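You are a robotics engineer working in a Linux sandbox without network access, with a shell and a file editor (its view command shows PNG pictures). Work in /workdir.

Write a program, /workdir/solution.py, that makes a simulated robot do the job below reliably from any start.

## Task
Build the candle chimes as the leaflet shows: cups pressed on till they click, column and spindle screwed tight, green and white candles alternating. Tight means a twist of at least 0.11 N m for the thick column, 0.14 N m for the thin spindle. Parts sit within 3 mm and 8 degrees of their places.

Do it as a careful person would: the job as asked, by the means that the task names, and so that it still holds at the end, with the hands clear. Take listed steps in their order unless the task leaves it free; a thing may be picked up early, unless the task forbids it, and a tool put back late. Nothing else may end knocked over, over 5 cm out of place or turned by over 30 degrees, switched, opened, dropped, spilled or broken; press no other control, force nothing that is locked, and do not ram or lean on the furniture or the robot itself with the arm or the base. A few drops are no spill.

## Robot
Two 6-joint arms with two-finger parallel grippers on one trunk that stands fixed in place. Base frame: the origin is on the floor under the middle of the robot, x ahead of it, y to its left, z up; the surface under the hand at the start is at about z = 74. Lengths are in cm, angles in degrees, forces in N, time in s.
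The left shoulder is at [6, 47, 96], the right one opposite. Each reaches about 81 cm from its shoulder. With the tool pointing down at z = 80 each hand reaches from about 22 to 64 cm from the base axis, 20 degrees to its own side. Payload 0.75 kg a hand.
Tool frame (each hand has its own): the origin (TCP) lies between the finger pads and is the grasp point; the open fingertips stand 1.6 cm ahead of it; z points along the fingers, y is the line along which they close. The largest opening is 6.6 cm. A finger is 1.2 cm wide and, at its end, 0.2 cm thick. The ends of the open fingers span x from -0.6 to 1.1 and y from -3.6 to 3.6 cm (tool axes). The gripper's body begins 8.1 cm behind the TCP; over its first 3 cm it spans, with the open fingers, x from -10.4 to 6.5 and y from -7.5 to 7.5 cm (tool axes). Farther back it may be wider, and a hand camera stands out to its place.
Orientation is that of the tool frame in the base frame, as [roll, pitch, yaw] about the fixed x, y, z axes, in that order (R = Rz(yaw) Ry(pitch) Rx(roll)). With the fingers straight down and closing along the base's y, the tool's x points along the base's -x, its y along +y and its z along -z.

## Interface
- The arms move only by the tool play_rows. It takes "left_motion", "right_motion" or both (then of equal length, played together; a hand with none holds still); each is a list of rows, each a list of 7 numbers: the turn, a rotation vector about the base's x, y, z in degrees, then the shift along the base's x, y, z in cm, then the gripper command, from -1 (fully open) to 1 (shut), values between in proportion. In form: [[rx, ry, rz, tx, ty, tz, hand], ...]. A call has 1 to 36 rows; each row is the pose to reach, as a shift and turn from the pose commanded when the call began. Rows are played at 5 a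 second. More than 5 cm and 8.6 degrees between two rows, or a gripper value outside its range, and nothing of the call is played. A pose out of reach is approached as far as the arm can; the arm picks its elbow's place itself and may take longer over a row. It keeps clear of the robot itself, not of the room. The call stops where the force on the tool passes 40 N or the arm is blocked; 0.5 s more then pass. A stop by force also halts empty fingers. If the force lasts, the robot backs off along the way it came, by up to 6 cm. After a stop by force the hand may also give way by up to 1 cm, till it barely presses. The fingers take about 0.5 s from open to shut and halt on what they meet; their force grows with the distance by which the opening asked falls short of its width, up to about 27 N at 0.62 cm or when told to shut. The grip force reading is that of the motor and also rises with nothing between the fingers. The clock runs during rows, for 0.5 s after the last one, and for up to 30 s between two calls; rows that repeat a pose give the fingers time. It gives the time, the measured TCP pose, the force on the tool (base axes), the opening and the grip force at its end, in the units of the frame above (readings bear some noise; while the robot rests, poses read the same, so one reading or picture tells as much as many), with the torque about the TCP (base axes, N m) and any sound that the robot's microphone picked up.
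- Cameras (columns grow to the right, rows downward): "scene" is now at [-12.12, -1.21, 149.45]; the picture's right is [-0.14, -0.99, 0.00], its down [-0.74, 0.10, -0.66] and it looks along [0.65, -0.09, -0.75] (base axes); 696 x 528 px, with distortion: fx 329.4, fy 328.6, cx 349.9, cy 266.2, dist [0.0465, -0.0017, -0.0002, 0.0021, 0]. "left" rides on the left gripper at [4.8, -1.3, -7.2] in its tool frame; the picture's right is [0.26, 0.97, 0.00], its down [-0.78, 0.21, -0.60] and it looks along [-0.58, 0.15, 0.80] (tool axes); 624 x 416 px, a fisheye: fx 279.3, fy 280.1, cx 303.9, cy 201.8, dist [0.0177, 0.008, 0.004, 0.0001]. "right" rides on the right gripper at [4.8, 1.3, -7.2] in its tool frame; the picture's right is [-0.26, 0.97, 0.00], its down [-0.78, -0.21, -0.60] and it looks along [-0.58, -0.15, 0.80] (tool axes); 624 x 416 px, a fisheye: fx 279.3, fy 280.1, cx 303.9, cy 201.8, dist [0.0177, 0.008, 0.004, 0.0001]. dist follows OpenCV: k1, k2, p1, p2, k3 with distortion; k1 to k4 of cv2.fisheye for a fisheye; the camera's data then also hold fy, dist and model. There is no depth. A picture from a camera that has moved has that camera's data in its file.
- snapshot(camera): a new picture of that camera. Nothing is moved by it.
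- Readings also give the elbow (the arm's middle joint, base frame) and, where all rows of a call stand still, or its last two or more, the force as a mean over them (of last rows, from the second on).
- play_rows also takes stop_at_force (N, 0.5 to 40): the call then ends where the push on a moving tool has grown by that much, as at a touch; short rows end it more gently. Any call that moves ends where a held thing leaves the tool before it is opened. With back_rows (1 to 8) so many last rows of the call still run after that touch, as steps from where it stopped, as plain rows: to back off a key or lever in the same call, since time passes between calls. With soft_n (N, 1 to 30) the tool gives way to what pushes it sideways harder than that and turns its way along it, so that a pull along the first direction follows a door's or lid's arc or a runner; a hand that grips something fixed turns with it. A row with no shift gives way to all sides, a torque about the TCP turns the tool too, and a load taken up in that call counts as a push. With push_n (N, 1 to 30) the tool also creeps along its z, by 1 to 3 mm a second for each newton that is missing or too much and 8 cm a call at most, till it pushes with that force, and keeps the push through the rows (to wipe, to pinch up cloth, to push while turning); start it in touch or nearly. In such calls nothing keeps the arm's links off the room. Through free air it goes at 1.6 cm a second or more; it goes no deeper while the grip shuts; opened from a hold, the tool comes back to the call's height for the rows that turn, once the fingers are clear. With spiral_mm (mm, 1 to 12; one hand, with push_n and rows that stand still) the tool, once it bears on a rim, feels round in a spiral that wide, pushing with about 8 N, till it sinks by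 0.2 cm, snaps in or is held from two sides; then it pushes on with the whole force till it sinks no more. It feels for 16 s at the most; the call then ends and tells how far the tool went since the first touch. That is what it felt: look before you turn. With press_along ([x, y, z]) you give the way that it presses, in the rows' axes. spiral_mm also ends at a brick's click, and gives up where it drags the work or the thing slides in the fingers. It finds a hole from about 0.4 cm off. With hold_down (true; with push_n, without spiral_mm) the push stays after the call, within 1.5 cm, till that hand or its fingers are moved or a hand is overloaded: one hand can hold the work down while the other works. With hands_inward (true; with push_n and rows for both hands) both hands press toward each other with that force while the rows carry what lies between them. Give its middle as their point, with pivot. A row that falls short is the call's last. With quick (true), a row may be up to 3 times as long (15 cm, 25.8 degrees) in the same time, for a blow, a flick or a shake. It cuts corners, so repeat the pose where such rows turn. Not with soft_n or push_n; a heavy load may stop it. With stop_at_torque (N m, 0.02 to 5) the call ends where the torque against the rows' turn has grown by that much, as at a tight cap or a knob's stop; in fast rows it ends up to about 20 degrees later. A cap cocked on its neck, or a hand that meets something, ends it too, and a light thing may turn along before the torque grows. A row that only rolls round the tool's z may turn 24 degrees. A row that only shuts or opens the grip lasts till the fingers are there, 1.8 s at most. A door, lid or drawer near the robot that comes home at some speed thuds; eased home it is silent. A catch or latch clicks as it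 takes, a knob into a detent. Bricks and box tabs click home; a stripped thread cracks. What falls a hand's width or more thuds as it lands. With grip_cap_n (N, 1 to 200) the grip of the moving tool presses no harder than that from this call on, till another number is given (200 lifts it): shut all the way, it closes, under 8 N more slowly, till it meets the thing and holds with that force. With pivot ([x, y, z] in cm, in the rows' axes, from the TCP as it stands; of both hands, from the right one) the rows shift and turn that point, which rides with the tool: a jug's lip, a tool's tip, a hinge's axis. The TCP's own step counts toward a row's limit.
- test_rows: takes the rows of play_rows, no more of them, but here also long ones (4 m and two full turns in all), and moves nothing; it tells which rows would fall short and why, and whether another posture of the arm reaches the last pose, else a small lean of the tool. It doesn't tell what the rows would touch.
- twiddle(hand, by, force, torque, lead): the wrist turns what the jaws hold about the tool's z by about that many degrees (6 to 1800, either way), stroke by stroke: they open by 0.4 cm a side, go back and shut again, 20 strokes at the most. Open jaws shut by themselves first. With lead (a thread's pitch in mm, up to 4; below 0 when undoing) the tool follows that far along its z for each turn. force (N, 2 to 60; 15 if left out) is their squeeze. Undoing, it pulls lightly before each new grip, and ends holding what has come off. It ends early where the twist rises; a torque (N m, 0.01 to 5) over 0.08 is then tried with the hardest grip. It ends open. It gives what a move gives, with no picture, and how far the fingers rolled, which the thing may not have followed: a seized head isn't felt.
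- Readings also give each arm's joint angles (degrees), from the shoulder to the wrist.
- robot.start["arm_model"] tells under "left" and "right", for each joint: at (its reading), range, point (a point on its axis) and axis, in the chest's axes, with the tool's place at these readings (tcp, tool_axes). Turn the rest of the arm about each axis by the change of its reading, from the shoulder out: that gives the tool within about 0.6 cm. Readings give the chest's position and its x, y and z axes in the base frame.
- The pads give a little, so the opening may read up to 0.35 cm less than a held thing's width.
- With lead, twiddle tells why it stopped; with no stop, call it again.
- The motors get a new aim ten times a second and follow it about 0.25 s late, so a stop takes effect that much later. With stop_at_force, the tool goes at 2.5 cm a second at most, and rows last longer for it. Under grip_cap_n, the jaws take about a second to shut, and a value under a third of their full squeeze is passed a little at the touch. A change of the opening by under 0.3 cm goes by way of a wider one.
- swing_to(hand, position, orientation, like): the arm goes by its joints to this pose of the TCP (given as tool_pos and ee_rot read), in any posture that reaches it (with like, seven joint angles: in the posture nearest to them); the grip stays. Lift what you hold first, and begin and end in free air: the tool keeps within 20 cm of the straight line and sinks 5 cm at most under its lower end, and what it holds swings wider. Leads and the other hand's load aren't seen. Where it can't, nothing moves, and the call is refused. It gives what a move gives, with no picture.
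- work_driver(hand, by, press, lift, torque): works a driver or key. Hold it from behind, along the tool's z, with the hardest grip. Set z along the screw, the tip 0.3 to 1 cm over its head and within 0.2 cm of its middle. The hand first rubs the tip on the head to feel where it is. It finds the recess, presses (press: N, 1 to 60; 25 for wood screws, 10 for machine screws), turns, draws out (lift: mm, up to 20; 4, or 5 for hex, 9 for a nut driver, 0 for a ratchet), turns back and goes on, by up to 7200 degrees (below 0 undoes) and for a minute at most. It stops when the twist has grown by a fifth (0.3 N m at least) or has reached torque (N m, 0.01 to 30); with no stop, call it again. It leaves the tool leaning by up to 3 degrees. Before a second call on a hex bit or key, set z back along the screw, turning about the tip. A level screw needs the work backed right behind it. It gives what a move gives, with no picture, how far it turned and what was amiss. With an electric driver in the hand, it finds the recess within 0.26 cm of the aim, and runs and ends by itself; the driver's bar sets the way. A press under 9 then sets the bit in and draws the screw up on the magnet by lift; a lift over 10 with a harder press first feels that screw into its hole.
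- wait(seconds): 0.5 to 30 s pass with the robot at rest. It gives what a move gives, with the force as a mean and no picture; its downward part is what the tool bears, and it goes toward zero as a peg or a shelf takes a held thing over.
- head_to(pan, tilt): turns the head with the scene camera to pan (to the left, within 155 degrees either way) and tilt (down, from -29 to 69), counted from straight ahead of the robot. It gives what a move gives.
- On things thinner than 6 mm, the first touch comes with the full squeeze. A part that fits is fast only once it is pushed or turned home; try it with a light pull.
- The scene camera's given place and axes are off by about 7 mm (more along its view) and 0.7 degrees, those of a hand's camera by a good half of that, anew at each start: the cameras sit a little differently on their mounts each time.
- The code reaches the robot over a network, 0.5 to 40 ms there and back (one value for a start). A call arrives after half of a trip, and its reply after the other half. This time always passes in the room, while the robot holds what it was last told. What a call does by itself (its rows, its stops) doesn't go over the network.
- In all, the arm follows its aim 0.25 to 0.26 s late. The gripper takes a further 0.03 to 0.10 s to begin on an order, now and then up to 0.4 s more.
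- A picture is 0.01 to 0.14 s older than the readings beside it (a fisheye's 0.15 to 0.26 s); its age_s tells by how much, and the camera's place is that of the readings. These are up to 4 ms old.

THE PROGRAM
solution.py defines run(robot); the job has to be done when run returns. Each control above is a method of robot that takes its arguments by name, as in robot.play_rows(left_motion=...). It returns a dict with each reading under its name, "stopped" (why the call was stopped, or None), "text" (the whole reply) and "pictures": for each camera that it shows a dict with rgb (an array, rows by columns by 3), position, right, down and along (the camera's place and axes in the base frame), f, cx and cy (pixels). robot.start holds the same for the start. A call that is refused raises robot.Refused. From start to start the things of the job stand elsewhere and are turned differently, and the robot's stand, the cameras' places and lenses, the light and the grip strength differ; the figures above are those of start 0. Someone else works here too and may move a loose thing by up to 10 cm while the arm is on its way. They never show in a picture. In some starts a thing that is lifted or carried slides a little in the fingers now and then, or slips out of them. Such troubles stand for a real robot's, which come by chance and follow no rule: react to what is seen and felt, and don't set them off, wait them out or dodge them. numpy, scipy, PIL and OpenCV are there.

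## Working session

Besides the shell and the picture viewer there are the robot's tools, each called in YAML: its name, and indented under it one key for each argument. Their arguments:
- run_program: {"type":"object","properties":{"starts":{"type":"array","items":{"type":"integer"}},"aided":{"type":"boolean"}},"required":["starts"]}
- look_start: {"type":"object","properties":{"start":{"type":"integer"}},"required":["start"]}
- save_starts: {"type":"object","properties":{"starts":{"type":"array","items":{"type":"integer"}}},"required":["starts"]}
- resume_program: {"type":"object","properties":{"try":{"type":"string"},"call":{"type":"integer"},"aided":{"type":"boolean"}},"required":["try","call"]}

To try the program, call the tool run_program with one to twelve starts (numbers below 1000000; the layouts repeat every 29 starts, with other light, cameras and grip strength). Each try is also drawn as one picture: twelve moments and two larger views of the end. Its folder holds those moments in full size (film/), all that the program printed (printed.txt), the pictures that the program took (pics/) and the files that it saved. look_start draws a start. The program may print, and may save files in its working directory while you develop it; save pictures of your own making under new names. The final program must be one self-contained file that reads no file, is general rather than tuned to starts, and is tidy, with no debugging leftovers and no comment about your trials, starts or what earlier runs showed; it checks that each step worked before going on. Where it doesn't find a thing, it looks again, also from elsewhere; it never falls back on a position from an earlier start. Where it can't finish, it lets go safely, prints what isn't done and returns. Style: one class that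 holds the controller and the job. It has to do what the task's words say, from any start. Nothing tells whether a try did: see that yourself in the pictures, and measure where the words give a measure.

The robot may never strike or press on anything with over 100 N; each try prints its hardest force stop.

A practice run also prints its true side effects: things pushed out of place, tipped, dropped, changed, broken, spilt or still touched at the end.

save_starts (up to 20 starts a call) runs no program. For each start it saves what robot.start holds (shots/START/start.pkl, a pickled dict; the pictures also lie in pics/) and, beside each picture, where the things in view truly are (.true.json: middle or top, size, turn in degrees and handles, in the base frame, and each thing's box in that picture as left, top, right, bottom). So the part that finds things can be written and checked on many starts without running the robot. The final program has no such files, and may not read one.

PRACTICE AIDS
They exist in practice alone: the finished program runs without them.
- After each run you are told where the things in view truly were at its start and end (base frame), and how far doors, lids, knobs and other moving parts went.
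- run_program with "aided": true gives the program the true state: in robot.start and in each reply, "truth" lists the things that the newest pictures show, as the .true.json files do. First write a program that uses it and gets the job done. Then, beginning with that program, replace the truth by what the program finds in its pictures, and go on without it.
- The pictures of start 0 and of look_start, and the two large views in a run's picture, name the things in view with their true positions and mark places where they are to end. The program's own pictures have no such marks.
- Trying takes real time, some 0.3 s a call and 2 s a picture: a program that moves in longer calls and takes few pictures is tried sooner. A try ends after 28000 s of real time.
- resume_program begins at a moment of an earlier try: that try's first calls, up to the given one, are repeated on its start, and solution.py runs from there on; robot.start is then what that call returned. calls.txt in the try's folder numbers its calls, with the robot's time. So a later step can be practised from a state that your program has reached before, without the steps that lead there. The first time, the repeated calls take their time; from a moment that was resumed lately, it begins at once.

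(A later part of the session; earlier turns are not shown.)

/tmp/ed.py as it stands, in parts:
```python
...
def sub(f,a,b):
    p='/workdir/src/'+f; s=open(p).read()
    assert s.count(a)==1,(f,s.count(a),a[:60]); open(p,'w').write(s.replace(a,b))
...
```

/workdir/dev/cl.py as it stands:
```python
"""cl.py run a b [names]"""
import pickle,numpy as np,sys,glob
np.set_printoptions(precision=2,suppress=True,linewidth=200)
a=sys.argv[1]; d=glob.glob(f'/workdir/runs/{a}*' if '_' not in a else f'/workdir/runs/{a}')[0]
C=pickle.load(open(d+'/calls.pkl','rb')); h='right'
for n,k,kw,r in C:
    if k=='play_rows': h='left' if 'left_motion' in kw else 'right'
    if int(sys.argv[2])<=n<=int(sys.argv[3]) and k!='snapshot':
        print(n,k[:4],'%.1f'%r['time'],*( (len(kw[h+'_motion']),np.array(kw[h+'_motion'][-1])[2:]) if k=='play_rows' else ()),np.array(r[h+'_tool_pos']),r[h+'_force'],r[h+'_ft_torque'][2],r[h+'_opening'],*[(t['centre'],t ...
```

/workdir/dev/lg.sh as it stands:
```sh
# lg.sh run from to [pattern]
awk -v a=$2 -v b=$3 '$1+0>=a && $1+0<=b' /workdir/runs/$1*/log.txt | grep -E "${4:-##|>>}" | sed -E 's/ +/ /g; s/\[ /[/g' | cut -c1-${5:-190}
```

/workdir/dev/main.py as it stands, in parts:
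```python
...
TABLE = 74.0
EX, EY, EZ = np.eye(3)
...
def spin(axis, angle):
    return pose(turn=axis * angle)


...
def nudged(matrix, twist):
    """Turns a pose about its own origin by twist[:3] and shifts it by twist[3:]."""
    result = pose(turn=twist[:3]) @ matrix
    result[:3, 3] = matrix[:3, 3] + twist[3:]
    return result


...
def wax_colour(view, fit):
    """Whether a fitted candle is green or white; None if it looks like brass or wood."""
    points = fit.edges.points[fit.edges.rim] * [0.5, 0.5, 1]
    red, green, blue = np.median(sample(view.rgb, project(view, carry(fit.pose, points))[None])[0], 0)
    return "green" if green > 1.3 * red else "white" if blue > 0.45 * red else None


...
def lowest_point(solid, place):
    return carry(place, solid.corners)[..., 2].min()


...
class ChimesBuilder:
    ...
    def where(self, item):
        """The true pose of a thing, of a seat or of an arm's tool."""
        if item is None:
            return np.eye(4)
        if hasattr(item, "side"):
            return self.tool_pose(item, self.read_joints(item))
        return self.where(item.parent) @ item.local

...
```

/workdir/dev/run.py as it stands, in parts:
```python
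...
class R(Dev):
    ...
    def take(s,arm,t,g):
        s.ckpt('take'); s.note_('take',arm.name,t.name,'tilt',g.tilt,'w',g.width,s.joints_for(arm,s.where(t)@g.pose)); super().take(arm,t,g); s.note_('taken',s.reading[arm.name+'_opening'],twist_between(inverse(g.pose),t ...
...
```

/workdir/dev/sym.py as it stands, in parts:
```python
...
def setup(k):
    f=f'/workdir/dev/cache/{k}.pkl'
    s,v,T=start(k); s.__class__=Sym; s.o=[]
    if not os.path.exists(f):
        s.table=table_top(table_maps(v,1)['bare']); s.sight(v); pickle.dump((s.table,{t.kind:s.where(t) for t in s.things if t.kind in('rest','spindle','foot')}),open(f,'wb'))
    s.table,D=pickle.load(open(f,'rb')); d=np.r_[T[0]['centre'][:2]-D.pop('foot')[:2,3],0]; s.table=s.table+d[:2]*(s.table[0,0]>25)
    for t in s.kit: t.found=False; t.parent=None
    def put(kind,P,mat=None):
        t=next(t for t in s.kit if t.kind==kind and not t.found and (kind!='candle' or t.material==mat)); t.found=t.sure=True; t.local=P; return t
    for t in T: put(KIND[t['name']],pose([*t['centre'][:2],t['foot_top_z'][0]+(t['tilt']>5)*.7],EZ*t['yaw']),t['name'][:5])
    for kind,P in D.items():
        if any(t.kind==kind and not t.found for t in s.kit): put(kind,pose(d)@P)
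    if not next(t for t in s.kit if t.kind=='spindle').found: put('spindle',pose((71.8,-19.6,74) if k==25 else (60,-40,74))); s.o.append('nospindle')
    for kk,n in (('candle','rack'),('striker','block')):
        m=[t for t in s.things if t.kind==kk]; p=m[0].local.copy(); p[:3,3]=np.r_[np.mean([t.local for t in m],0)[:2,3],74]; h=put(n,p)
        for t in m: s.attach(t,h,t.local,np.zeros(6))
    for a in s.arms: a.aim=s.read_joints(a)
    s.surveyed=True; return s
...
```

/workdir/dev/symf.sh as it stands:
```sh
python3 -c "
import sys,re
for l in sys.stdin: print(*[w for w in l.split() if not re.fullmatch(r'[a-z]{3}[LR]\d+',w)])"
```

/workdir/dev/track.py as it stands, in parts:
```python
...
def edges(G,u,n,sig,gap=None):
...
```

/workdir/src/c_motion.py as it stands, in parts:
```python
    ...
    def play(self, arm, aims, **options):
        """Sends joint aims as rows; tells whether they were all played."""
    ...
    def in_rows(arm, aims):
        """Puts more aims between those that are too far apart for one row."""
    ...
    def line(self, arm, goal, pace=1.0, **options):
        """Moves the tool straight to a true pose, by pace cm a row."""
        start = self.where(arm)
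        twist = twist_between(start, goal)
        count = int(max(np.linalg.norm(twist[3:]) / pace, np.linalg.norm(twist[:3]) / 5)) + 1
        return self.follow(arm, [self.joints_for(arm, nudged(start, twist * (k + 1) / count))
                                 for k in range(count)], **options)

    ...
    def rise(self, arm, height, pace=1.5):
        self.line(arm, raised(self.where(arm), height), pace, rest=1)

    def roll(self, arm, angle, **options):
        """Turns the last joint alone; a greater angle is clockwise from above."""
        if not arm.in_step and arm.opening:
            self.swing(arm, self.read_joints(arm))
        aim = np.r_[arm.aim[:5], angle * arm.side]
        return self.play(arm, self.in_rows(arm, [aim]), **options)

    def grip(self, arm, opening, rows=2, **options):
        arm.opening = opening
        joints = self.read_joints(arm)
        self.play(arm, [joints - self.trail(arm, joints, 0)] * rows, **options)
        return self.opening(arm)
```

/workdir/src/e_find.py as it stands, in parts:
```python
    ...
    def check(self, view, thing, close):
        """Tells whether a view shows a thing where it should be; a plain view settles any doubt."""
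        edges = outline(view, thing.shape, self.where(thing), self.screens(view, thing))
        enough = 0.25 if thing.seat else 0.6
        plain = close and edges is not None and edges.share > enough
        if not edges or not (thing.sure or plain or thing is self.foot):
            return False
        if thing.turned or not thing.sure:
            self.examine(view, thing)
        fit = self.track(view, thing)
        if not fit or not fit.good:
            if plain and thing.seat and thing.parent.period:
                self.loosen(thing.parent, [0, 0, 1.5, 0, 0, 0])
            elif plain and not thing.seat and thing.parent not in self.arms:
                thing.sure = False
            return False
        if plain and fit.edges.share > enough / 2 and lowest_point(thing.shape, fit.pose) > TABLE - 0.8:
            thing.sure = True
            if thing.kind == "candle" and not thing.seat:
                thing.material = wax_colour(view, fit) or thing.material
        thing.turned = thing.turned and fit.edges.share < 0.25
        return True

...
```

```bash
cd /workdir; export OMP_NUM_THREADS=1; python3 - <<'E'
import sys; sys.path.insert(0,'/workdir/dev')
from ed import *
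sub('e_find.py','''        if plain and fit.edges.share > enough / 2 and lowest_point(thing.shape, fit.pose) > TABLE - 0.8:
            thing.sure = True
            if thing.kind == "candle" and not thing.seat:
                thing.material = wax_colour(view, fit) or thing.material
''','''        plain = plain and fit.edges.share > enough / 2 and lowest_point(thing.shape, fit.pose) > TABLE - 0.8
        if plain and thing.kind == "candle":
            plain = fit.score > 0.44
            if plain and not thing.seat:
                thing.material = wax_colour(view, fit) or thing.material
        thing.sure = thing.sure or plain
''')
sub('c_motion.py','return self.play(arm, self.in_rows(arm, [aim]), **options)','return self.play(arm, self.in_rows(arm, [aim, aim] if arm.opening else [aim]), **options)')
E
sh dev/build.sh; cat > dev/drop.py <<'E'
from run import *
import run
class Drop(R):
    kinds=('cup','column','spindle','candle','striker','bell','bar','wheel')
    def pick(s,arm,t,g):
        d=s.__dict__.setdefault('dropped',[])
        if t.kind in s.kinds and t.kind not in d:
            rng=np.random.default_rng(s.robot.n); s.take(arm,t,g); d.append(t.kind); s.rise(arm,4.5 if t.parent else 3)
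            a=rng.uniform(0,360); w=spin(EZ,a)[:3,0]
            s.line(arm,nudged(s.where(arm),np.r_[w*(22 if t.kind not in('cup','bell','bar') else 35),0,0,0]))
            s.grip(arm,g.width+2); s.grip(arm,0); print('NODROP')
        super().pick(arm,t,g)
def go(robot,ck=None,**k): run.go(robot,ck,limit=3500,cls=Drop,**k)
E
cat > solution.py <<'E'
import os,sys
os.environ['OMP_NUM_THREADS']='1'; os.environ['OPENBLAS_NUM_THREADS']='1'
sys.path.insert(0,'/workdir/dev')
from drop import go
def run(robot): go(robot)
E
(python3 dev/sym.py $(seq 29 43) | sh dev/symf.sh > /tmp/s1 &  python3 dev/sym.py $(seq 44 57) | sh dev/symf.sh > /tmp/s2; wait); cat /tmp/s1 /tmp/s2 | cut -c1-250; timeout 200 python3 dev/mock.py 3 2>&1 | tail -3 | cut -c1-200
```

```text
29 22s cupL0>T FOOTR0>[32. 2.] cupL47>T barR25p belR0(2) belR-15
30 29s cupL0>T belR0>T FOOTR0>[33. 2.] cupL30>T cupR47[6]>T colL20>T belR0>T belR0(3) strR25p strR31p
31 23s cupR20>T FOOTR0>[31. -3.] FOOTR0>[31. 2.] colL30>T belR0(2)
32 23s cupR0>T cupL0>T barL10>T FOOTR10>[34. 3.] cupR30>T belR0>T
33 22s colL0>T FOOTR0>[32. 2.] cupR30>T spiR-15>T barR-15 strR30(2)
34 21s spiL0>T belR10>T FOOTR30>[34. 3.] belR0>T belL10[3]
35 23s FOOTR10>[33. 2.] cupL30>T cupL43[4]>T spiR-30>T belR20>T belL20[2] wheR-15
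36 19s FOOTL0>[32. 2.] barL31p[2] belR0>T belL20[3]
37 25s cupR0>T colL10>T spiL20>T FOOTR0>[33. 2.] cupR-15 cupR-15 belR0>T belL20[2] canL30(2) wheR-15
38 24s cupR0>T FOOTR20>[38. 4.] spiR40p>T barR30(2) belR0>T canL0(4) canL20(2) strR31p(2) strR31p
39 21s cupL0>T FOOTR10>[33. 2.] cupL-15 spiR-30>T barR-15 strR30(2)
40 28s cupL0>T cupL0>T belL0>T FOOTR10>[34. 3.] cupL20[2] barR7p
41 19s spiL10>T FOOTR10>[31. 2.] cupL-15 belR0(2) canL47>T
42 17s cupR0>T barL10>T FOOTR30>[34. 3.] belR-15>T
43 14s FOOTR20>[35. 3.] cupL47>T belL10[2] wheR-15
44 21s cupR0>T colL0>T FOOTR30>[31. 1.] barR0(2) canL10(2) strR30(2)
45 31s nospindle cupL0>T FOOTR0>[31. 2.] spiR-30>T barR1p(2) belR40>T canL40(2) canL30(2) wheR-15
46 20s FOOTR10>[31. 0.] cupL40>T belR30>T canL30(2)
47 18s FOOTR0>[31. 0.] colL-15>T belR-30 strR20(2)
48 22s cupL10>T FOOTR30>[38. 4.] cupL-15 spiR40>T(2) belR0>T canL30(2) canL30(2) strR37[2] strR40[2]
49 17s belR0>T FOOTL10>[33. 2.] cupL-15 cupL-15 spiR-30>T barL-41p belR0(2) wheR-15 strR25p
50 22s cupR10>T FOOTR0>[31. -6.] cupR0>T FOOTR0>[31. 2.] cupL30>T strR30(2)
51 25s cupR0>T FOOTR10>[31. 2.] barR7p belR10>T belR0(2)
52 16s cupR0>T FOOTL0>[32. 4.] barR0(2)
53 25s cupL0>T FOOTL30>[34. 4.] spiR40p>T colL20>T barR30(2) belR0>T belL10[2] canL10(2)
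54 20s nospindle colL0>T barL10>T FOOTR30>[38. 3.] cupL-15 spiR-41p>T wheR-15 strR37p strR25p
55 18s spiL0>T belL0>T FOOTL30>[34. 3.] colL30>T wheR-15
56 23s cupL0>T cupL0>T FOOTL30>[32. 4.] cupL40>T barR30>T barR30(2) spiR0(2) canL20(2) strR25p(2) strR25p
57 17s FOOTR0>[31. 2.] cupR20[3] colL30>T
    most = max((fit.weight for fit, _ in fits), default=0)
                ^^^^^^^^^^
AttributeError: 'types.SimpleNamespace' object has no attribute 'weight'
```

```bash
cd /workdir; export OMP_NUM_THREADS=1; grep -n "score" dev/mock.py | cut -c1-220; sed -i 's/score=/weight=1,moved=0,score=/' dev/mock.py;  timeout 300 python3 dev/mock.py 3 2>&1 | tail -3 | cut -c1-200
```

```text
39:        return e and SimpleNamespace(good=True,score=1-abs(place-s.where(item)).sum()*.01,surprise=0,edges=e,pose=place)
The chimes are built.
3 50s sim 810 calls 550 {'park': 93, 'cross': 276, 'line': 110, 'settle': 72, 'grip': 86, 'rise': 76, 'x': 4, 'roll': 87} cupR0 cupL0 barL10 fooR10 cupR0 cupL10 cupL0 cupR30 cupL0 colL0 barL0 spiR0 be
```

run_program:
  starts: [31,36,37,39]
  aided: true

```text
start 31: the program ran to its end; ended at 426 s after 238 calls; force stops 0; side effects: chime column is still touched; picture: runs/038_start31/film.png
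truly, at the start (base frame, cm): chimes foot middle [38.1, -11.7, 75.1], turned 110.0 degrees; green chime candle middle [43.5, 17.1, 77.6], turned -98.0 degrees; white chime candle middle [42.8, 12.2, 77.6], turned -98.0 degrees; green chime candle middle [42.1, 7.2, 77.6], turned -98.0 degrees; white chime candle middle [41.5, 2.3, 77.6], turned -98.0 degrees; bell bar middle [35.0, -27.6, 76.0], turned -20.0 degrees; bell middle [51.6, -17.6, 75.3], turned -87.0 degrees; bell middle [51.6, -27.0, 75.3], turned 103.0 degrees; fan wheel middle [46.9, -53.2, 75.7], turned 133.0 degrees; clover striker middle [45.6, -27.9, 79.0], turned -91.0 degrees; clover striker middle [45.4, -33.9, 79.0], turned -91.0 degrees; candle cup middle [33.0, 14.3, 75.4], turned -130.0 degrees; candle cup middle [22.9, 5.3, 75.4], turned -133.0 degrees; candle cup middle [21.2, -4.8, 75.4], turned -110.0 degrees; candle cup middle [51.5, 7.9, 75.4], turned -64.0 degrees; thick column middle [58.1, 23.5, 77.8], turned 0.0 degrees
truly, at the end (base frame, cm): chimes foot middle [31.2, 1.4, 75.1], turned 110.0 degrees; green chime candle middle [43.5, 17.1, 77.6], turned -98.0 degrees; white chime candle middle [42.8, 12.2, 77.6], turned -98.0 degrees; green chime candle middle [42.1, 7.2, 77.6], turned -98.0 degrees; white chime candle middle [41.5, 2.3, 77.6], turned -98.0 degrees; bell bar middle [35.0, -27.6, 76.0], turned -20.0 degrees; bell middle [51.6, -17.6, 75.3], turned -87.0 degrees; bell middle [51.6, -27.0, 75.3], turned 103.0 degrees; fan wheel middle [46.9, -53.2, 75.7], turned 133.0 degrees; clover striker middle [45.6, -27.9, 79.0], turned -91.0 degrees; clover striker middle [45.4, -33.9, 79.0], turned -91.0 degrees; candle cup middle [36.0, -0.9, 76.2], turned -141.0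 degrees; candle cup middle [29.0, -3.4, 76.2], turned -143.0 degrees; candle cup middle [33.4, 6.1, 76.2], turned -49.0 degrees; candle cup middle [26.5, 3.6, 76.2], turned -119.0 degrees; thick column middle [59.6, 24.9, 77.9], turned -26.0 degrees
39 cup 1 has left the fingers.
146 cup 1 has left the fingers.
189 unseat cup 1
NODROP
238   File "/workdir/dev/run.py", line 26, in pick
    super().pick(arm,t,g); s.note_('picked',s.reading[arm.name+'_opening'],twist_between(inverse(g.pose),t.local))
    ~~~~~~~~~~~~^^^^^^^^^
  File "/workdir/dev/main.py", line 1540, in pick
    depth = thing.parent.shape.bounds[1, 2] if thing.parent else max(1, thing.entry - 0.7)
            ^^^^^^^^^^^^^^^^^^
AttributeError: 'types.SimpleNamespace' object has no attribute 'shape'

223:place_foot 223:prepare [] cpu 67

start 36: the program ran to its end; ended at 603 s after 358 calls; force stops 0; side effects: none; picture: runs/038_start36/film.png
truly, at the start (base frame, cm): chimes foot middle [37.2, 5.0, 75.1], turned -83.0 degrees; green chime candle middle [57.7, 30.4, 77.6], turned -84.0 degrees; white chime candle middle [58.2, 25.4, 77.6], turned -84.0 degrees; green chime candle middle [58.7, 20.5, 77.6], turned -84.0 degrees; white chime candle middle [59.2, 15.5, 77.6], turned -84.0 degrees; bell bar middle [59.5, 1.9, 74.9], turned 68.0 degrees; bell middle [33.6, -34.0, 75.3], turned -4.0 degrees; bell middle [52.3, -2.0, 75.3], turned -123.0 degrees; fan wheel middle [47.0, -31.3, 75.7], turned 156.0 degrees; clover striker middle [47.0, -12.0, 79.0], turned -89.0 degrees; clover striker middle [47.0, -18.1, 79.0], turned -89.0 degrees; candle cup middle [49.9, 10.7, 75.4], turned 101.0 degrees; candle cup middle [29.1, 45.0, 75.4], turned 172.0 degrees; candle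 cup middle [42.8, 19.5, 75.4], turned -133.0 degrees; candle cup middle [41.3, 46.9, 75.4], turned -10.0 degrees; thick column middle [34.5, 41.6, 77.8], turned 10.0 degrees
truly, at the end (base frame, cm): chimes foot middle [33.3, 3.0, 75.1], turned -85.0 degrees; green chime candle middle [57.7, 30.4, 77.6], turned -84.0 degrees; white chime candle middle [58.2, 25.4, 77.6], turned -84.0 degrees; green chime candle middle [58.7, 20.5, 77.6], turned -84.0 degrees; white chime candle middle [59.2, 15.5, 77.6], turned -84.0 degrees; bell bar middle [63.0, 1.6, 74.6], turned 79.0 degrees; bell middle [33.6, -34.0, 75.3], turned -4.0 degrees; bell middle [48.4, 10.2, 75.3], turned -114.0 degrees; fan wheel middle [47.0, -31.3, 75.7], turned 156.0 degrees; clover striker middle [47.0, -12.0, 79.0], turned -89.0 degrees; clover striker middle [47.0, -18.1, 79.0], turned -89.0 degrees; candle cup middle [29.3, 6.4, 76.2], turned -153.0 degrees; candle cup middle [37.3, -0.3, 76.2], turned 175.0 degrees; candle cup middle [36.7, 7.0, 76.2], turned -145.0 degrees; candle cup middle [29.9, -1.0, 76.2], turned -81.0 degrees; thick column middle [33.3, 3.0, 79.2], turned -176.0 degrees
48 cup 2 has left the fingers.
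170 unseat cup 1
205 column 1 has left the fingers.
303 bar 1 has left the fingers.
328 bell 2 has left the fingers.
355 Cannot go on: no hand can bring bar 1 to its seat.
358 Not done: bar 1, spindle 1, bell 1, bell 2, candle 1, candle 2, candle
292:column 358:clear_hands [0.24] cpu 87

start 37: the program ran to its end; ended at 709 s after 363 calls; force stops 0; side effects: none; picture: runs/038_start37/film.png
truly, at the start (base frame, cm): chimes foot middle [43.6, -18.9, 75.1], turned -2.0 degrees; green chime candle middle [52.6, 20.0, 77.6], turned -62.0 degrees; white chime candle middle [55.0, 15.6, 77.6], turned -62.0 degrees; green chime candle middle [57.4, 11.2, 77.6], turned -62.0 degrees; white chime candle middle [59.7, 6.8, 77.6], turned -62.0 degrees; bell bar middle [35.1, -53.8, 74.9], turned -140.0 degrees; bell middle [36.7, -34.9, 75.3], turned 87.0 degrees; bell middle [29.2, -25.0, 75.3], turned 96.0 degrees; fan wheel middle [62.6, -57.7, 75.7], turned -95.0 degrees; clover striker middle [61.8, -34.9, 79.0], turned -117.0 degrees; clover striker middle [59.0, -40.3, 79.0], turned -117.0 degrees; candle cup middle [56.4, -16.0, 75.4], turned 78.0 degrees; candle cup middle [37.5, 22.4, 75.4], turned 77.0 degrees; candle cup middle [56.4, -24.1, 75.4], turned -139.0 degrees; candle cup middle [31.6, -5.5, 75.4], turned -59.0 degrees; thick column middle [39.2, -2.2, 77.8], turned 63.0 degrees
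truly, at the end (base frame, cm): chimes foot middle [34.5, 0.9, 75.1], turned -2.0 degrees; green chime candle middle [52.6, 20.0, 77.6], turned -62.0 degrees; white chime candle middle [55.0, 15.6, 77.6], turned -62.0 degrees; green chime candle middle [57.4, 11.2, 77.6], turned -62.0 degrees; white chime candle middle [59.7, 6.8, 77.6], turned -62.0 degrees; bell bar middle [35.1, -53.8, 74.9], turned -140.0 degrees; bell middle [36.7, -34.9, 75.3], turned 87.0 degrees; bell middle [29.2, -25.0, 75.3], turned 96.0 degrees; fan wheel middle [62.6, -57.7, 75.7], turned -95.0 degrees; clover striker middle [61.8, -34.9, 79.0], turned -117.0 degrees; clover striker middle [59.0, -40.3, 79.0], turned -117.0 degrees; candle cup middle [38.3, 4.5, 76.2], turned 107.0 degrees; candle cup middle [30.7, -2.7, 76.2], turned 49.0 degrees; candle cup middle [30.9, 4.7, 76.2], turned -36.0 degrees; candle cup middle [38.1, -2.9, 76.2], turned -155.0 degrees; thick column middle [29.4, 13.9, 77.8], turned -144.0 degrees
42 cup 3 has left the fingers.
59 column 1 has left the fingers.
95 spindle 1 has left the fingers.
118 cup 3 is not where it was.
360 Cannot go on: no hand can bring spindle 1 to its seat.
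363 Not done: column 1, bar 1, spindle 1, bell 1, bell 2, candle 1, candle
231:place_foot 363:clear_hands [] cpu 125

start 39: the program ran to its end; ended at 822 s after 520 calls; force stops 0; side effects: none; picture: runs/038_start39/film.png
truly, at the start (base frame, cm): chimes foot middle [45.7, -8.5, 75.1], turned -146.0 degrees; green chime candle middle [56.0, 23.6, 77.6], turned -106.0 degrees; white chime candle middle [54.6, 18.8, 77.6], turned -106.0 degrees; green chime candle middle [53.2, 14.0, 77.6], turned -106.0 degrees; white chime candle middle [51.8, 9.2, 77.6], turned -106.0 degrees; bell bar middle [27.1, -33.1, 74.9], turned -167.0 degrees; bell middle [30.3, -16.2, 75.3], turned -97.0 degrees; bell middle [27.7, -24.4, 75.3], turned -1.0 degrees; fan wheel middle [27.4, -48.9, 75.7], turned -127.0 degrees; clover striker middle [50.3, -25.0, 79.0], turned -116.0 degrees; clover striker middle [47.6, -30.5, 79.0], turned -116.0 degrees; candle cup middle [28.6, 27.6, 75.4], turned -17.0 degrees; candle cup middle [23.6, -4.9, 75.4], turned -180.0 degrees; candle cup middle [64.5, 29.4, 75.4], turned -36.0 degrees; candle cup middle [27.8, 11.0, 75.4], turned -140.0 degrees; thick column middle [45.7, 6.1, 77.8], turned -19.0 degrees
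truly, at the end (base frame, cm): chimes foot middle [31.3, 1.7, 75.1], turned -147.0 degrees; green chime candle middle [56.2, 23.9, 77.6], turned -106.0 degrees; white chime candle middle [54.7, 19.1, 77.6], turned -106.0 degrees; green chime candle middle [53.3, 14.3, 77.6], turned -106.0 degrees; white chime candle middle [51.9, 9.5, 77.6], turned -106.0 degrees; bell bar middle [27.1, -33.1, 74.9], turned -167.0 degrees; bell middle [30.3, -16.2, 75.3], turned -97.0 degrees; bell middle [27.7, -24.4, 75.3], turned -1.0 degrees; fan wheel middle [27.4, -48.9, 75.7], turned -127.0 degrees; clover striker middle [50.3, -25.0, 79.0], turned -116.0 degrees; clover striker middle [47.6, -30.5, 79.0], turned -116.0 degrees; candle cup middle [26.2, 2.8, 76.2], turned -51.0 degrees; candle cup middle [30.2, -3.4, 76.2], turned 40.0 degrees; candle cup middle [32.4, 6.9, 76.2], turned -58.0 degrees; candle cup middle [36.4, 0.7, 76.2], turned -78.0 degrees; thick column middle [40.9, 14.0, 75.1], turned 49.0 degrees
50 cup 2 has left the fingers.
111 unseat cup 2
131 unseat cup 2
151 unseat cup 2
173 unseat cup 2
193 unseat cup 2
216 unseat cup 2
517 Cannot go on: no hand can bring column 1 to its seat.
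520 Not done: column 1, bar 1, spindle 1, bell 1, bell 2, candle 1, candle
316:prepare 520:clear_hands [] cpu 131
```

```bash
cd /workdir; sh dev/lg.sh 038_start39 48 135 '##|>>|misfit' 150 | grep -v "lowered False" | head -50
```

```text
50 ## lose cup 2 est [24.3 -5.24 80.04] yaw 1.7 lean 33.4 | true [24.3, -2.5, 75.3] -147.0 103 t=133
50 ## SAY Trying again: cup 2 has left the fingers.
54 ## sight 0s cup[24. -3.]104 t=140
56 ## take right cup 2 tilt 100 w 2.0 [66. 51.12 67.76 6.76 73.57 -56.53] t=143
62 ## taken 1.91 [-0.12 0.58 -0.14 0. -0. 0.01] t=156
64 ## picked 1.91 [-0.33 -3.28 -0.14 0.48 -0.02 0.1 ] t=157
64 ## lower cup 2 on [39. -14.] t=157
64 ## lower cup 2 on [43. -14.] t=157
64 ## lower cup 2 on [43. -18.] t=157
64 ## lower cup 2 on [47. -16.] t=157
64 ## lower cup 2 on [39. -38.] t=157
64 ## lower cup 2 on [43. -22.] t=157
68 ## lose cup 2 est [42.97 -13.98 75.48] yaw 127.4 lean 72.4 | true [43.3, -14.0, 75.4] 123.0 68 t=168
71 ## sight 0s cup[43. -14.]66 t=172
73 ## take right cup 2 tilt 54 w 2.0 [41.5 53.4 61.73 0.48 75.23 -2.01] t=174
80 ## taken 1.95 [-0.15 0. -0.04 -0.02 0.09 -0.11] t=187
82 ## picked 1.95 [-0.82 3.6 -0.04 0.11 0.03 -0.34] t=189
82 ## lower cup 2 on [43. -14.] t=189
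85 misfit [0.11 2.05] lean 122 [-7.6, -13.7, 5.6]
86 ## lowered True [0. -0.18 0.03] F [-8.9, -13.4, 8.7] [61.81 59.01 70.22 -54.79 82.25 128.71] t=198
90 ## left [0.07 -0.2 0. ] cup 2 est [43.07 -14.2 75.4 ] yaw 0.0 lean 0.0 | true [43.2, -14.2, 75.4] 24.0 0 t=200
90 ## take right cup 2 tilt 0 w 2.0 [41.51 42.21 82.42 -0.16 54.59 128.35] t=200
96 ## taken 1.91 [-0.6 1.76 -0.06 0.37 0.14 0.14] t=210
98 ## picked 1.91 [-0.39 0.76 -0.06 0.13 0.02 0.01] t=212
98 ## lower cup 2 on foot 1 t=212
100 misfit [0.2 2.79] lean 179 [2.4, 3.0, 3.8]
102 misfit [0.19 1.41] lean 179 [2.5, 3.3, 3.8]
107 >> ['heard: snap']
107 ## lowered True [0.05 -0.02 -0.01] F [-3.1, -4.7, 16.8] [57.44 44.51 76.14 -1. 59.37 127.05] t=225
109 >> ['heard: pop']
111 ## SAY unseat cup 2
111 ## unseat cup 2 est [33.67 -4.09 76.2 ] yaw 33.0 lean 0.0 | true [33.8, -4.0, 76.3] 41.0 0 t=229
112 ## left [-0.03 -0.02 0.07] cup 2 est [33.68 -4.1 76.27] yaw 33.0 lean 0.6 | true [33.8, -4.0, 76.3] 41.0 0 t=229
112 ## take right cup 2 tilt 0 w 2.0 [56.99 43.71 77.3 0.54 57.98 125.52] t=229
118 ## taken 1.91 [-0.09 1.01 -0.26 0.17 0.03 0.17] t=236
120 ## picked 1.91 [-0.39 0.56 -0.26 0.07 0.02 0.04] t=237
120 ## lower cup 2 on foot 1 t=237
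122 misfit [0.05 2.94] lean 179 [2.1, 2.9, 3.8]
124 misfit [0.08 1.51] lean 179 [0.9, 2.7, 3.4]
127 >> ['heard: snap']
127 ## lowered True [0.06 -0.06 -0.01] F [0.0, -0.6, 19.3] [57.32 44.4 76.28 -0.56 59.18 127.1 ] t=246
129 >> ['heard: pop']
131 ## SAY unseat cup 2
131 ## unseat cup 2 est [33.64 -4.06 76.2 ] yaw 32.7 lean 0.0 | true [33.7, -4.1, 76.3] 40.0 0 t=250
132 ## left [-0.01 -0.09 0.06] cup 2 est [33.66 -4.11 76.26] yaw 32.7 lean 0.6 | true [33.7, -4.1, 76.3] 40.0 0 t=250
132 ## take right cup 2 tilt 0 w 2.0 [56.99 43.61 77.54 0.54 57.94 125.83] t=250
```

```bash
cd /workdir; grep -c "pop" runs/03[278]*/log.txt | tr '\n' ' '; python3 dev/cl.py 038_start39 102 111; python3 dev/cl.py 038_start36 162 170; sh dev/lg.sh 038_start36 150 170 'take|taken'; sh dev/lg.sh 038_start31 170 190 'take|taken|>>'
```

```text
runs/032_start29/log.txt:0 runs/032_start30/log.txt:0 runs/032_start32/log.txt:1 runs/032_start38/log.txt:0 runs/032_start45/log.txt:0 runs/032_start48/log.txt:0 runs/032_start49/log.txt:0 runs/032_start54/log.txt:0 runs/037_start30/log.txt:0 runs/037_start32/log.txt:0 runs/037_start33/log.txt:0 runs/037_start34/log.txt:0 runs/037_start35/log.txt:0 runs/037_start48/log.txt:0 runs/037_start49/log.txt:0 runs/037_start54/log.txt:0 runs/038_start31/log.txt:1 runs/038_start36/log.txt:2 runs/038_start37/log.txt:0 runs/038_start39/log.txt:7 103 play 218.4 3 [-0.2   0.28  0.51  1.77  1.  ] [33.66 -4.24 79.25] [8.6, 14.9, -3.6] 0.02 1.91 
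104 play 219.5 3 [ 0.01 -0.06  0.02 -0.04  1.  ] [33.65 -4.34 79.16] [9.8, 14.1, -4.8] 0.02 1.91 
105 play 220.7 3 [ 0.06 -0.02  0.07  0.    1.  ] [33.64 -4.38 79.13] [3.6, 4.3, -4.4] 0.03 1.91 
106 play 221.8 3 [-0.1   0.55  0.69  0.74  1.  ] [33.97 -3.92 79.57] [-1.9, -2.1, -4.6] -0.01 1.91 
107 play 224.7 12 [ 0.11 -0.78 -1.22 -4.88  1.  ] [33.74 -4.11 77.96] [-3.1, -4.7, 16.8] 0.01 1.91 snap
108 play 225.8 1 [0.   0.   0.   0.   0.28] [33.78 -4.18 77.39] [1.0, 2.1, 12.6] 0.02 2.74 
109 play 226.5 1 [-0.01  0.34  0.55  1.68  0.28] [33.82 -4.15 77.68] [-6.8, -10.7, -0.5] 0.0 2.74 pop
110 play 227.4 2 [-0.02  0.03  0.02  0.3  -0.06] [33.95 -4.16 78.  ] [-6.6, -11.1, -1.3] 0.03 3.56 
111 play 229.0 5 [ 0.1   0.26  0.37  4.74 -0.06] [34.01 -4.03 81.21] [1.7, 1.8, -6.8] 0.03 3.56 
162 play 299.8 3 [ 0.34 -0.1   0.33 -3.91  1.  ] [30.58 -2.32 80.84] [2.9, -4.9, 4.0] 0.03 1.91 
164 play 301.6 4 [-0.74 -0.16 -0.03 -1.35  1.  ] [30.38 -2.33 79.36] [3.2, -5.2, 3.9] 0.05 1.91 
166 play 304.6 11 [ 0.31  0.33  0.19 -2.44  1.  ] [30.38 -2.34 77.93] [-5.3, 10.8, 15.1] 0.0 1.91 snap
167 play 305.8 1 [0.   0.   0.   0.   0.28] [30.4  -2.29 77.19] [3.1, -8.2, 10.0] 0.1 2.73 
168 play 306.5 1 [-0.05  0.14 -0.61  1.58  0.28] [30.39 -2.29 77.19] [-5.3, 11.3, -4.8] -0.01 2.73 
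169 play 307.5 2 [ 0.1  -0.01 -0.    0.   -0.06] [30.35 -2.22 77.2 ] [-4.2, 10.8, -1.0] 0.01 3.53 pop
170 play 309.2 6 [ 0.39  0.16 -0.21  5.2  -0.06] [30.45 -2.29 81.08] [-1.1, 3.5, -5.7] 0.0 3.53 
152 ## take left cup 1 tilt 0 w 2.0 [1.95 23.1 119.97 -3.71 36.32 -28.58] t=276
158 ## taken 1.91 [-0.15 -0.09 -0.21 -0.02 0.01 -0.04] t=289
170 ## take right cup 1 tilt 20 w 2.0 [6.16 44.56 94.23 2.66 87.49 -4.84] t=318
177 ## taken 1.93 [0.31 0.03 -0.27 0.09 -0.04 -0.06] t=332
185 >> ['heard: snap']
187 >> ['heard: pop']
190 ## take right cup 1 tilt 10 w 2.0 [61.14 47.35 70.08 -1.26 54.14 1.53] t=352
```

```bash
cd /workdir; sh dev/lg.sh 038_start39 316 520 '##|>>' 150 | grep -v -E "lowered False|## lower" | head -42; sh dev/lg.sh 038_start37 231 363 '##|>>' 150 | grep -v -E "lowered False|## lower" | head -24
```

```text
316 ## take left column 1 tilt 0 w 2.05 [45.29 56.84 50.56 1.32 72.57 0.4 ] t=491
324 ## taken 2.08 [-0.2 0.33 -0.21 0.12 0.06 0. ] t=506
328 ## lose column 1 est [43.9 8.07 81.59] yaw -0.5 lean 21.8 | true [50.4, 6.3, 75.1] -138.0 91 t=512
328 ## SAY Trying again: column 1 has left the fingers.
332 ## sight 0s column[50. 6.]90 t=520
334 ## take left column 1 tilt 104 w 0.55 [48.45 63.75 44.28 -20.37 59.33 6.12] t=523
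344 ## SAY Trying again: the fingers have missed column 1.
348 ## take left column 1 tilt 108 w 0.55 [48.1 59.91 52.11 -21.15 53.29 11.79] t=542
355 ## SAY Trying again: the fingers have missed column 1.
359 ## take left column 1 tilt 108 w 0.55 [49.34 61.6 49.5 -25.04 56.18 16.44] t=559
369 >> ['stopped in row 2 (left hand): the held thing left the tool; the commanded pose is now the measured one']
370 ## SAY Trying again: the fingers have missed column 1.
375 ## take left column 1 tilt 108 w 0.55 [48.59 61.87 48.58 -23.7 57.73 19.4 ] t=582
384 ## SAY Trying again: the fingers have missed column 1.
388 ## take left column 1 tilt 100 w 2.05 [47.6 58.63 51.95 -8.86 62.37 17.32] t=600
394 ## taken 2.05 [-0.05 -0.22 0.23 -0.09 -0.02 -0.01] t=610
396 ## picked 2.05 [-0.33 0.14 0.23 0.01 0.01 -0.11] t=612
400 ## lose column 1 est [40.94 14.06 75.33] yaw 46.3 lean 88.3 | true [41.1, 14.2, 75.1] 53.0 91 t=621
403 ## sight 0s column[41. 14.]90 t=625
405 ## take left column 1 tilt 68 w 2.05 [42.54 58.07 55.99 1.26 88.1 -1.16] t=627
412 ## taken 2.08 [-0.11 -0.24 -0.45 -0.08 -0.01 0.07] t=640
414 ## picked 2.08 [-0.62 0.59 -0.44 0.02 -0.01 -0.03] t=642
418 ## lose column 1 est [40.87 13.92 75.27] yaw 47.4 lean 88.7 | true [40.9, 13.9, 75.1] 50.0 91 t=648
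421 ## sight 0s column[41. 14.]90 t=654
423 ## take left column 1 tilt 68 w 2.05 [43.33 58.45 55.24 0.64 88.92 1.55] t=656
429 ## taken 2.08 [-0.06 -0.05 0.3 -0.05 -0.1 0.13] t=668
431 ## picked 2.08 [0.57 0.5 0.3 -0. -0. 0.06] t=670
435 ## lose column 1 est [41.02 14.04 75.29] yaw 46.4 lean 88.6 | true [40.5, 13.5, 75.1] 49.0 91 t=677
438 ## sight 0s column[40. 13.]90 t=683
440 ## take left column 1 tilt 68 w 2.05 [43.61 58.79 54.73 1.34 89.32 1.23] t=685
447 ## taken 2.05 [-0.05 -0.27 -0.06 -0.12 0.03 -0.04] t=698
449 ## picked 2.05 [0.43 0.31 -0.06 -0.05 -0.01 -0.11] t=700
453 ## lose column 1 est [40.98 14.04 75.27] yaw 47.1 lean 88.3 | true [41.4, 14.5, 75.1] 49.0 91 t=707
456 ## sight 0s column[41. 14.]90 t=713
458 ## take left column 1 tilt 72 w 2.05 [41.72 54.17 63. 1.72 80.99 -1.63] t=715
464 ## taken 2.05 [0.09 0.14 0.19 0.06 -0.06 0.06] t=727
466 ## picked 2.05 [1.32 0.89 0.19 0.15 -0.02 -0.01] t=729
470 ## lose column 1 est [40.85 14.14 75.17] yaw 47.1 lean 89.2 | true [40.8, 14.1, 75.1] 49.0 91 t=736
473 ## sight 0s column[41. 14.]90 t=742
475 ## take left column 1 tilt 68 w 2.05 [42.89 57.45 57.11 1.56 87.39 0.27] t=744
485 ## taken 2.11 [0.09 0.26 -0.05 0.1 -0.03 -0.06] t=760
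487 ## picked 2.11 [0.28 0.92 -0.05 0.18 -0.01 -0.23] t=762
231 ## left [0. 0.01 0.01] cup 4 est [30.48 4.99 76.21] yaw 88.6 lean 0.2 | true [30.9, 4.7, 76.2] -36.0 0 t=490
231 ## take left spindle 1 tilt -88 w 2.05 [47.9 55.38 57.93 2.69 58.76 0.2 ] t=490
240 ## taken 1.97 [-0.02 0.32 -0.16 0.17 -0.01 0.06] t=514
242 ## picked 1.97 [-0.56 0.95 -0.16 0.13 -0.01 0.04] t=516
246 ## lose spindle 1 est [42.53 16.15 75. ] yaw -128.0 lean 94.9 t=524
249 ## sight 0s spindle[43. 17.]94 t=529
251 ## take left spindle 1 tilt -76 w 2.05 [39.49 37.96 96.88 -1.59 23.99 3.54] t=531
257 ## taken 1.97 [0.17 0. 0.17 -0.01 0.01 0.02] t=541
259 ## picked 1.97 [0. 0.04 0.17 0.04 0.02 -0.04] t=543
263 ## lose spindle 1 est [42.57 15.9 75.03] yaw -130.6 lean 96.0 t=550
266 ## sight 0s spindle[42. 15.]94 t=554
268 ## take left spindle 1 tilt -76 w 2.05 [40.83 38.07 96.43 1.33 24.1 -1.92] t=556
274 ## taken 1.97 [0.36 -0.22 -0.28 -0.02 -0.02 -0.04] t=566
276 ## picked 1.97 [0.9 0.03 -0.28 -0.05 0.03 -0.14] t=567
280 ## lose spindle 1 est [42.43 16.11 75.02] yaw -129.8 lean 95.6 t=574
283 ## sight 0s spindle[43. 17.]94 t=578
285 ## take left spindle 1 tilt -76 w 2.05 [38.89 37.83 97.16 2.9 23.46 -1.95] t=580
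292 ## taken 1.97 [0.12 -0.01 -0.12 0.06 -0.03 0.03] t=592
294 ## picked 1.97 [0.27 0.41 -0.12 0.15 0.02 -0.06] t=594
298 ## lose spindle 1 est [42.49 16.09 74.98] yaw -130.5 lean 95.4 t=600
301 ## sight 0s spindle[42. 16.]94 t=605
303 ## take left spindle 1 tilt -76 w 2.05 [40.83 37.99 96.7 -3.73 23.94 4.5 ] t=607
309 ## taken 1.97 [-0.15 -0.13 -0.02 -0.02 -0.02 0.04] t=616
311 ## picked 1.97 [-0.97 -0.39 -0.02 0.01 0.02 -0.01] t=618
```

```bash
cd /workdir; sh dev/lg.sh 038_start36 300 358 '##|>>|bar 1' 170 | grep -v -E "lowered False|## lower" | head -30; sh dev/lg.sh 038_start37 40 135 '##|>>' 150 | grep -v -E "lowered False|## lower|taken|picked" | head -24; ls runs/038_start36/ov | grep jpg | tail -4
```

```text
303 ## lose bar 1 est [60.17 1.57 78.34] yaw 70.4 lean 35.4 | true [63.0, 1.6, 74.6] 79.0 120 t=501
303 ## SAY Trying again: bar 1 has left the fingers.
308 ## sight 0s bar[63. 1.]118 t=510
310 fit ok sc 0.84 sur 4.4 vis 1.00 d 26 [-1.68 -1.94 7.58 0.32 -0.14 -0.79] bar 1 est [63.11 1.18 74.45] yaw 77.5 lean 115.7 | true [63.0, 1.6, 74.6] 79.0 120
310 ## lose bar 1 est [63.11 1.18 74.45] yaw 77.5 lean 115.7 | true [63.0, 1.6, 74.6] 79.0 120 t=513
312 ## sight 0s bar[63. 1.]118 t=518
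314 fit BAD sc 0.20 sur 4.6 vis 1.00 d 25 [-7.56 8.27 5.61 0.57 0.23 0.26] bar 1 est [62.77 1.22 75.16] yaw 40.0 lean 118.0 | true [63.0, 1.6, 74.6] 79.0 120
316 fit ok sc 0.93 sur 1.4 vis 1.00 d 32 [-1.66 -2.9 -2.82 0.23 0.07 -0.49] bar 1 est [62.97 1.25 74.76] yaw 77.2 lean 114.8 | true [63.0, 1.6, 74.6] 79.0 120
316 ## take left bell 2 tilt 30 w 3.25 [48.35 62.77 48.94 -5.64 37.98 3.98] t=527
318 fit ok sc 0.96 sur 0.9 vis 0.72 d 19 [1.42 2.95 1.01 0.17 -0.08 -0.1 ] bar 1 est [63.09 1.25 74.6 ] yaw 78.3 lean 118.1 | true [63.0, 1.6, 74.6] 79.0 120
320 fit ok sc 0.82 sur 2.8 vis 0.44 d 17 [-1.03 0.34 -1.24 -0.13 0.11 0.06] bar 1 est [62.99 1.27 74.67] yaw 76.9 lean 118.1 | true [63.0, 1.6, 74.6] 79.0 120
324 ## taken 3.21 [0.13 0.13 -0.45 -0.05 -0.12 -0.1 ] t=541
326 >> ['left hand out of reach, approached as far as the arm can: row 8 (row 8: joint 2 at its end (1 is at the shoulder); short by 1.0 cm and 3.0 degrees)']
328 ## lose bell 2 est [50.49 0.01 80.26] yaw -0.2 lean 24.1 | true [50.9, 3.6, 75.3] -115.0 0 t=548
328 ## SAY Trying again: bell 2 has left the fingers.
333 fit ok sc 0.91 sur 1.3 vis 0.92 d 33 [0.31 0.86 0.03 0.08 -0.02 -0.13] bar 1 est [62.97 1.28 74.68] yaw 76.7 lean 118.9 | true [63.0, 1.6, 74.6] 79.0 120
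333 ## sight 1s bell[50. 4.]136 t=557
335 fit ok sc 0.89 sur 1.1 vis 1.00 d 35 [0.39 0.41 0.25 0.16 -0.11 -0.12] bar 1 est [62.98 1.26 74.66] yaw 77.0 lean 119.3 | true [63.0, 1.6, 74.6] 79.0 120
335 ## take left bell 2 tilt 20 w 3.25 [45.31 56.32 58.81 -3.23 44.35 -0.27] t=560
337 fit ok sc 0.90 sur 1.0 vis 0.53 d 21 [0.28 -0.2 0.32 0.06 -0.01 -0.08] bar 1 est [63.01 1.25 74.64] yaw 77.3 lean 119.2 | true [63.0, 1.6, 74.6] 79.0 120
339 fit ok sc 0.69 sur 0.5 vis 0.53 d 19 [0.11 -0.02 0.03 -0.01 -0. 0.04] bar 1 est [63. 1.26 74.65] yaw 77.4 lean 119.2 | true [63.0, 1.6, 74.6] 79.0 120
342 ## taken 3.23 [0.05 0.1 -0.39 -0.01 0. -0.04] t=573
344 fit ok sc 0.88 sur 1.1 vis 0.37 d 20 [0.11 -0.51 0.27 0.06 -0. -0.06] bar 1 est [63.04 1.25 74.63] yaw 77.8 lean 118.8 | true [63.0, 1.6, 74.6] 79.0 120
344 ## picked 3.23 [-0.42 -0.23 -0.39 0.02 0.02 -0.05] t=574
346 fit ok sc 0.82 sur 0.2 vis 0.78 d 25 [-0.05 -0.26 -0.05 0.01 -0.04 0. ] bar 1 est [63.04 1.25 74.64] yaw 77.8 lean 118.5 | true [63.0, 1.6, 74.6] 79.0 120
351 fit ok sc 0.90 sur 1.4 vis 1.00 d 25 [0.01 -0.61 -0.18 0.02 -0.07 -0.04] bar 1 est [63.04 1.24 74.64] yaw 77.6 lean 117.9 | true [63.0, 1.6, 74.6] 79.0 120
351 ## left [0.12 -0.07 0. ] bell 2 est [48.33 9.93 75.34] yaw 0.0 lean 0.0 | true [48.4, 10.2, 75.3] -114.0 0 t=584
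351 ## lose bar 1 est [63.04 1.24 74.64] yaw 77.6 lean 117.9 | true [63.0, 1.6, 74.6] 79.0 120 t=584
353 ## sight 0s bar[63. 1.]118 t=588
355 fit ok sc 0.85 sur 4.2 vis 1.00 d 26 [-1.66 -1.19 7.39 0.35 -0.15 -0.76] bar 1 est [63.12 1.17 74.46] yaw 77.3 lean 116.4 | true [63.0, 1.6, 74.6] 79.0 120
42 ## lose cup 3 est [31.37 -4.41 79.99] yaw -4.3 lean 34.6 | true [31.4, -6.6, 75.3] -31.0 102 t=112
42 ## SAY Trying again: cup 3 has left the fingers.
46 ## sight 0s cup[31. -6.]104 t=117
48 ## take left column 1 tilt 10 w 2.05 [55.42 54.18 56.27 2.92 58.38 -5.61] t=120
59 ## lose column 1 est [38.46 -1.36 81.18] yaw -1.7 lean 21.6 | true [40.2, -6.7, 75.1] 37.0 91 t=149
59 ## SAY Trying again: column 1 has left the fingers.
63 ## sight 0s column[40. -6.]90 t=153
66 ## take right column 1 tilt 54 w 2.05 [37.29 53.1 72.91 39.38 62.46 68.2 ] t=166
82 ## left [0.21 0.11 0. ] column 1 est [28.84 14.11 77.8 ] yaw 0.0 lean 0.0 | true [29.4, 13.9, 77.8] -144.0 0 t=195
82 ## take left spindle 1 tilt 20 w 2.05 [52.46 60.13 50.59 -1.61 48.37 8.77] t=195
95 ## lose spindle 1 est [43.84 -2.09 84.77] yaw 0.0 lean 20.2 t=228
95 ## SAY Trying again: spindle 1 has left the fingers.
101 ## sight 0s spindle[40. 5.]94 t=247
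104 ## take right foot 1 tilt 10 w 0.53 [37.98 33.94 99.56 -2.21 35.56 -3.16] t=260
116 ## take right cup 3 tilt -104 w 2.0 [61.23 36.45 96.2 -9.02 38.44 21.49] t=294
118 ## lose cup 3 est [30.98 -6.21 75.39] yaw -45.8 lean 112.7 | true [27.5, -5.5, 75.3] -9.0 103 t=298
118 ## SAY Trying again: cup 3 is not where it was.
122 ## sight 0s cup[27. -5.]104 t=303
124 ## take right cup 3 tilt 76 w 2.0 [53.58 34.62 104.98 35.8 34.05 85.78] t=306
0346.jpg
0351.jpg
0353.jpg
0355.jpg
```

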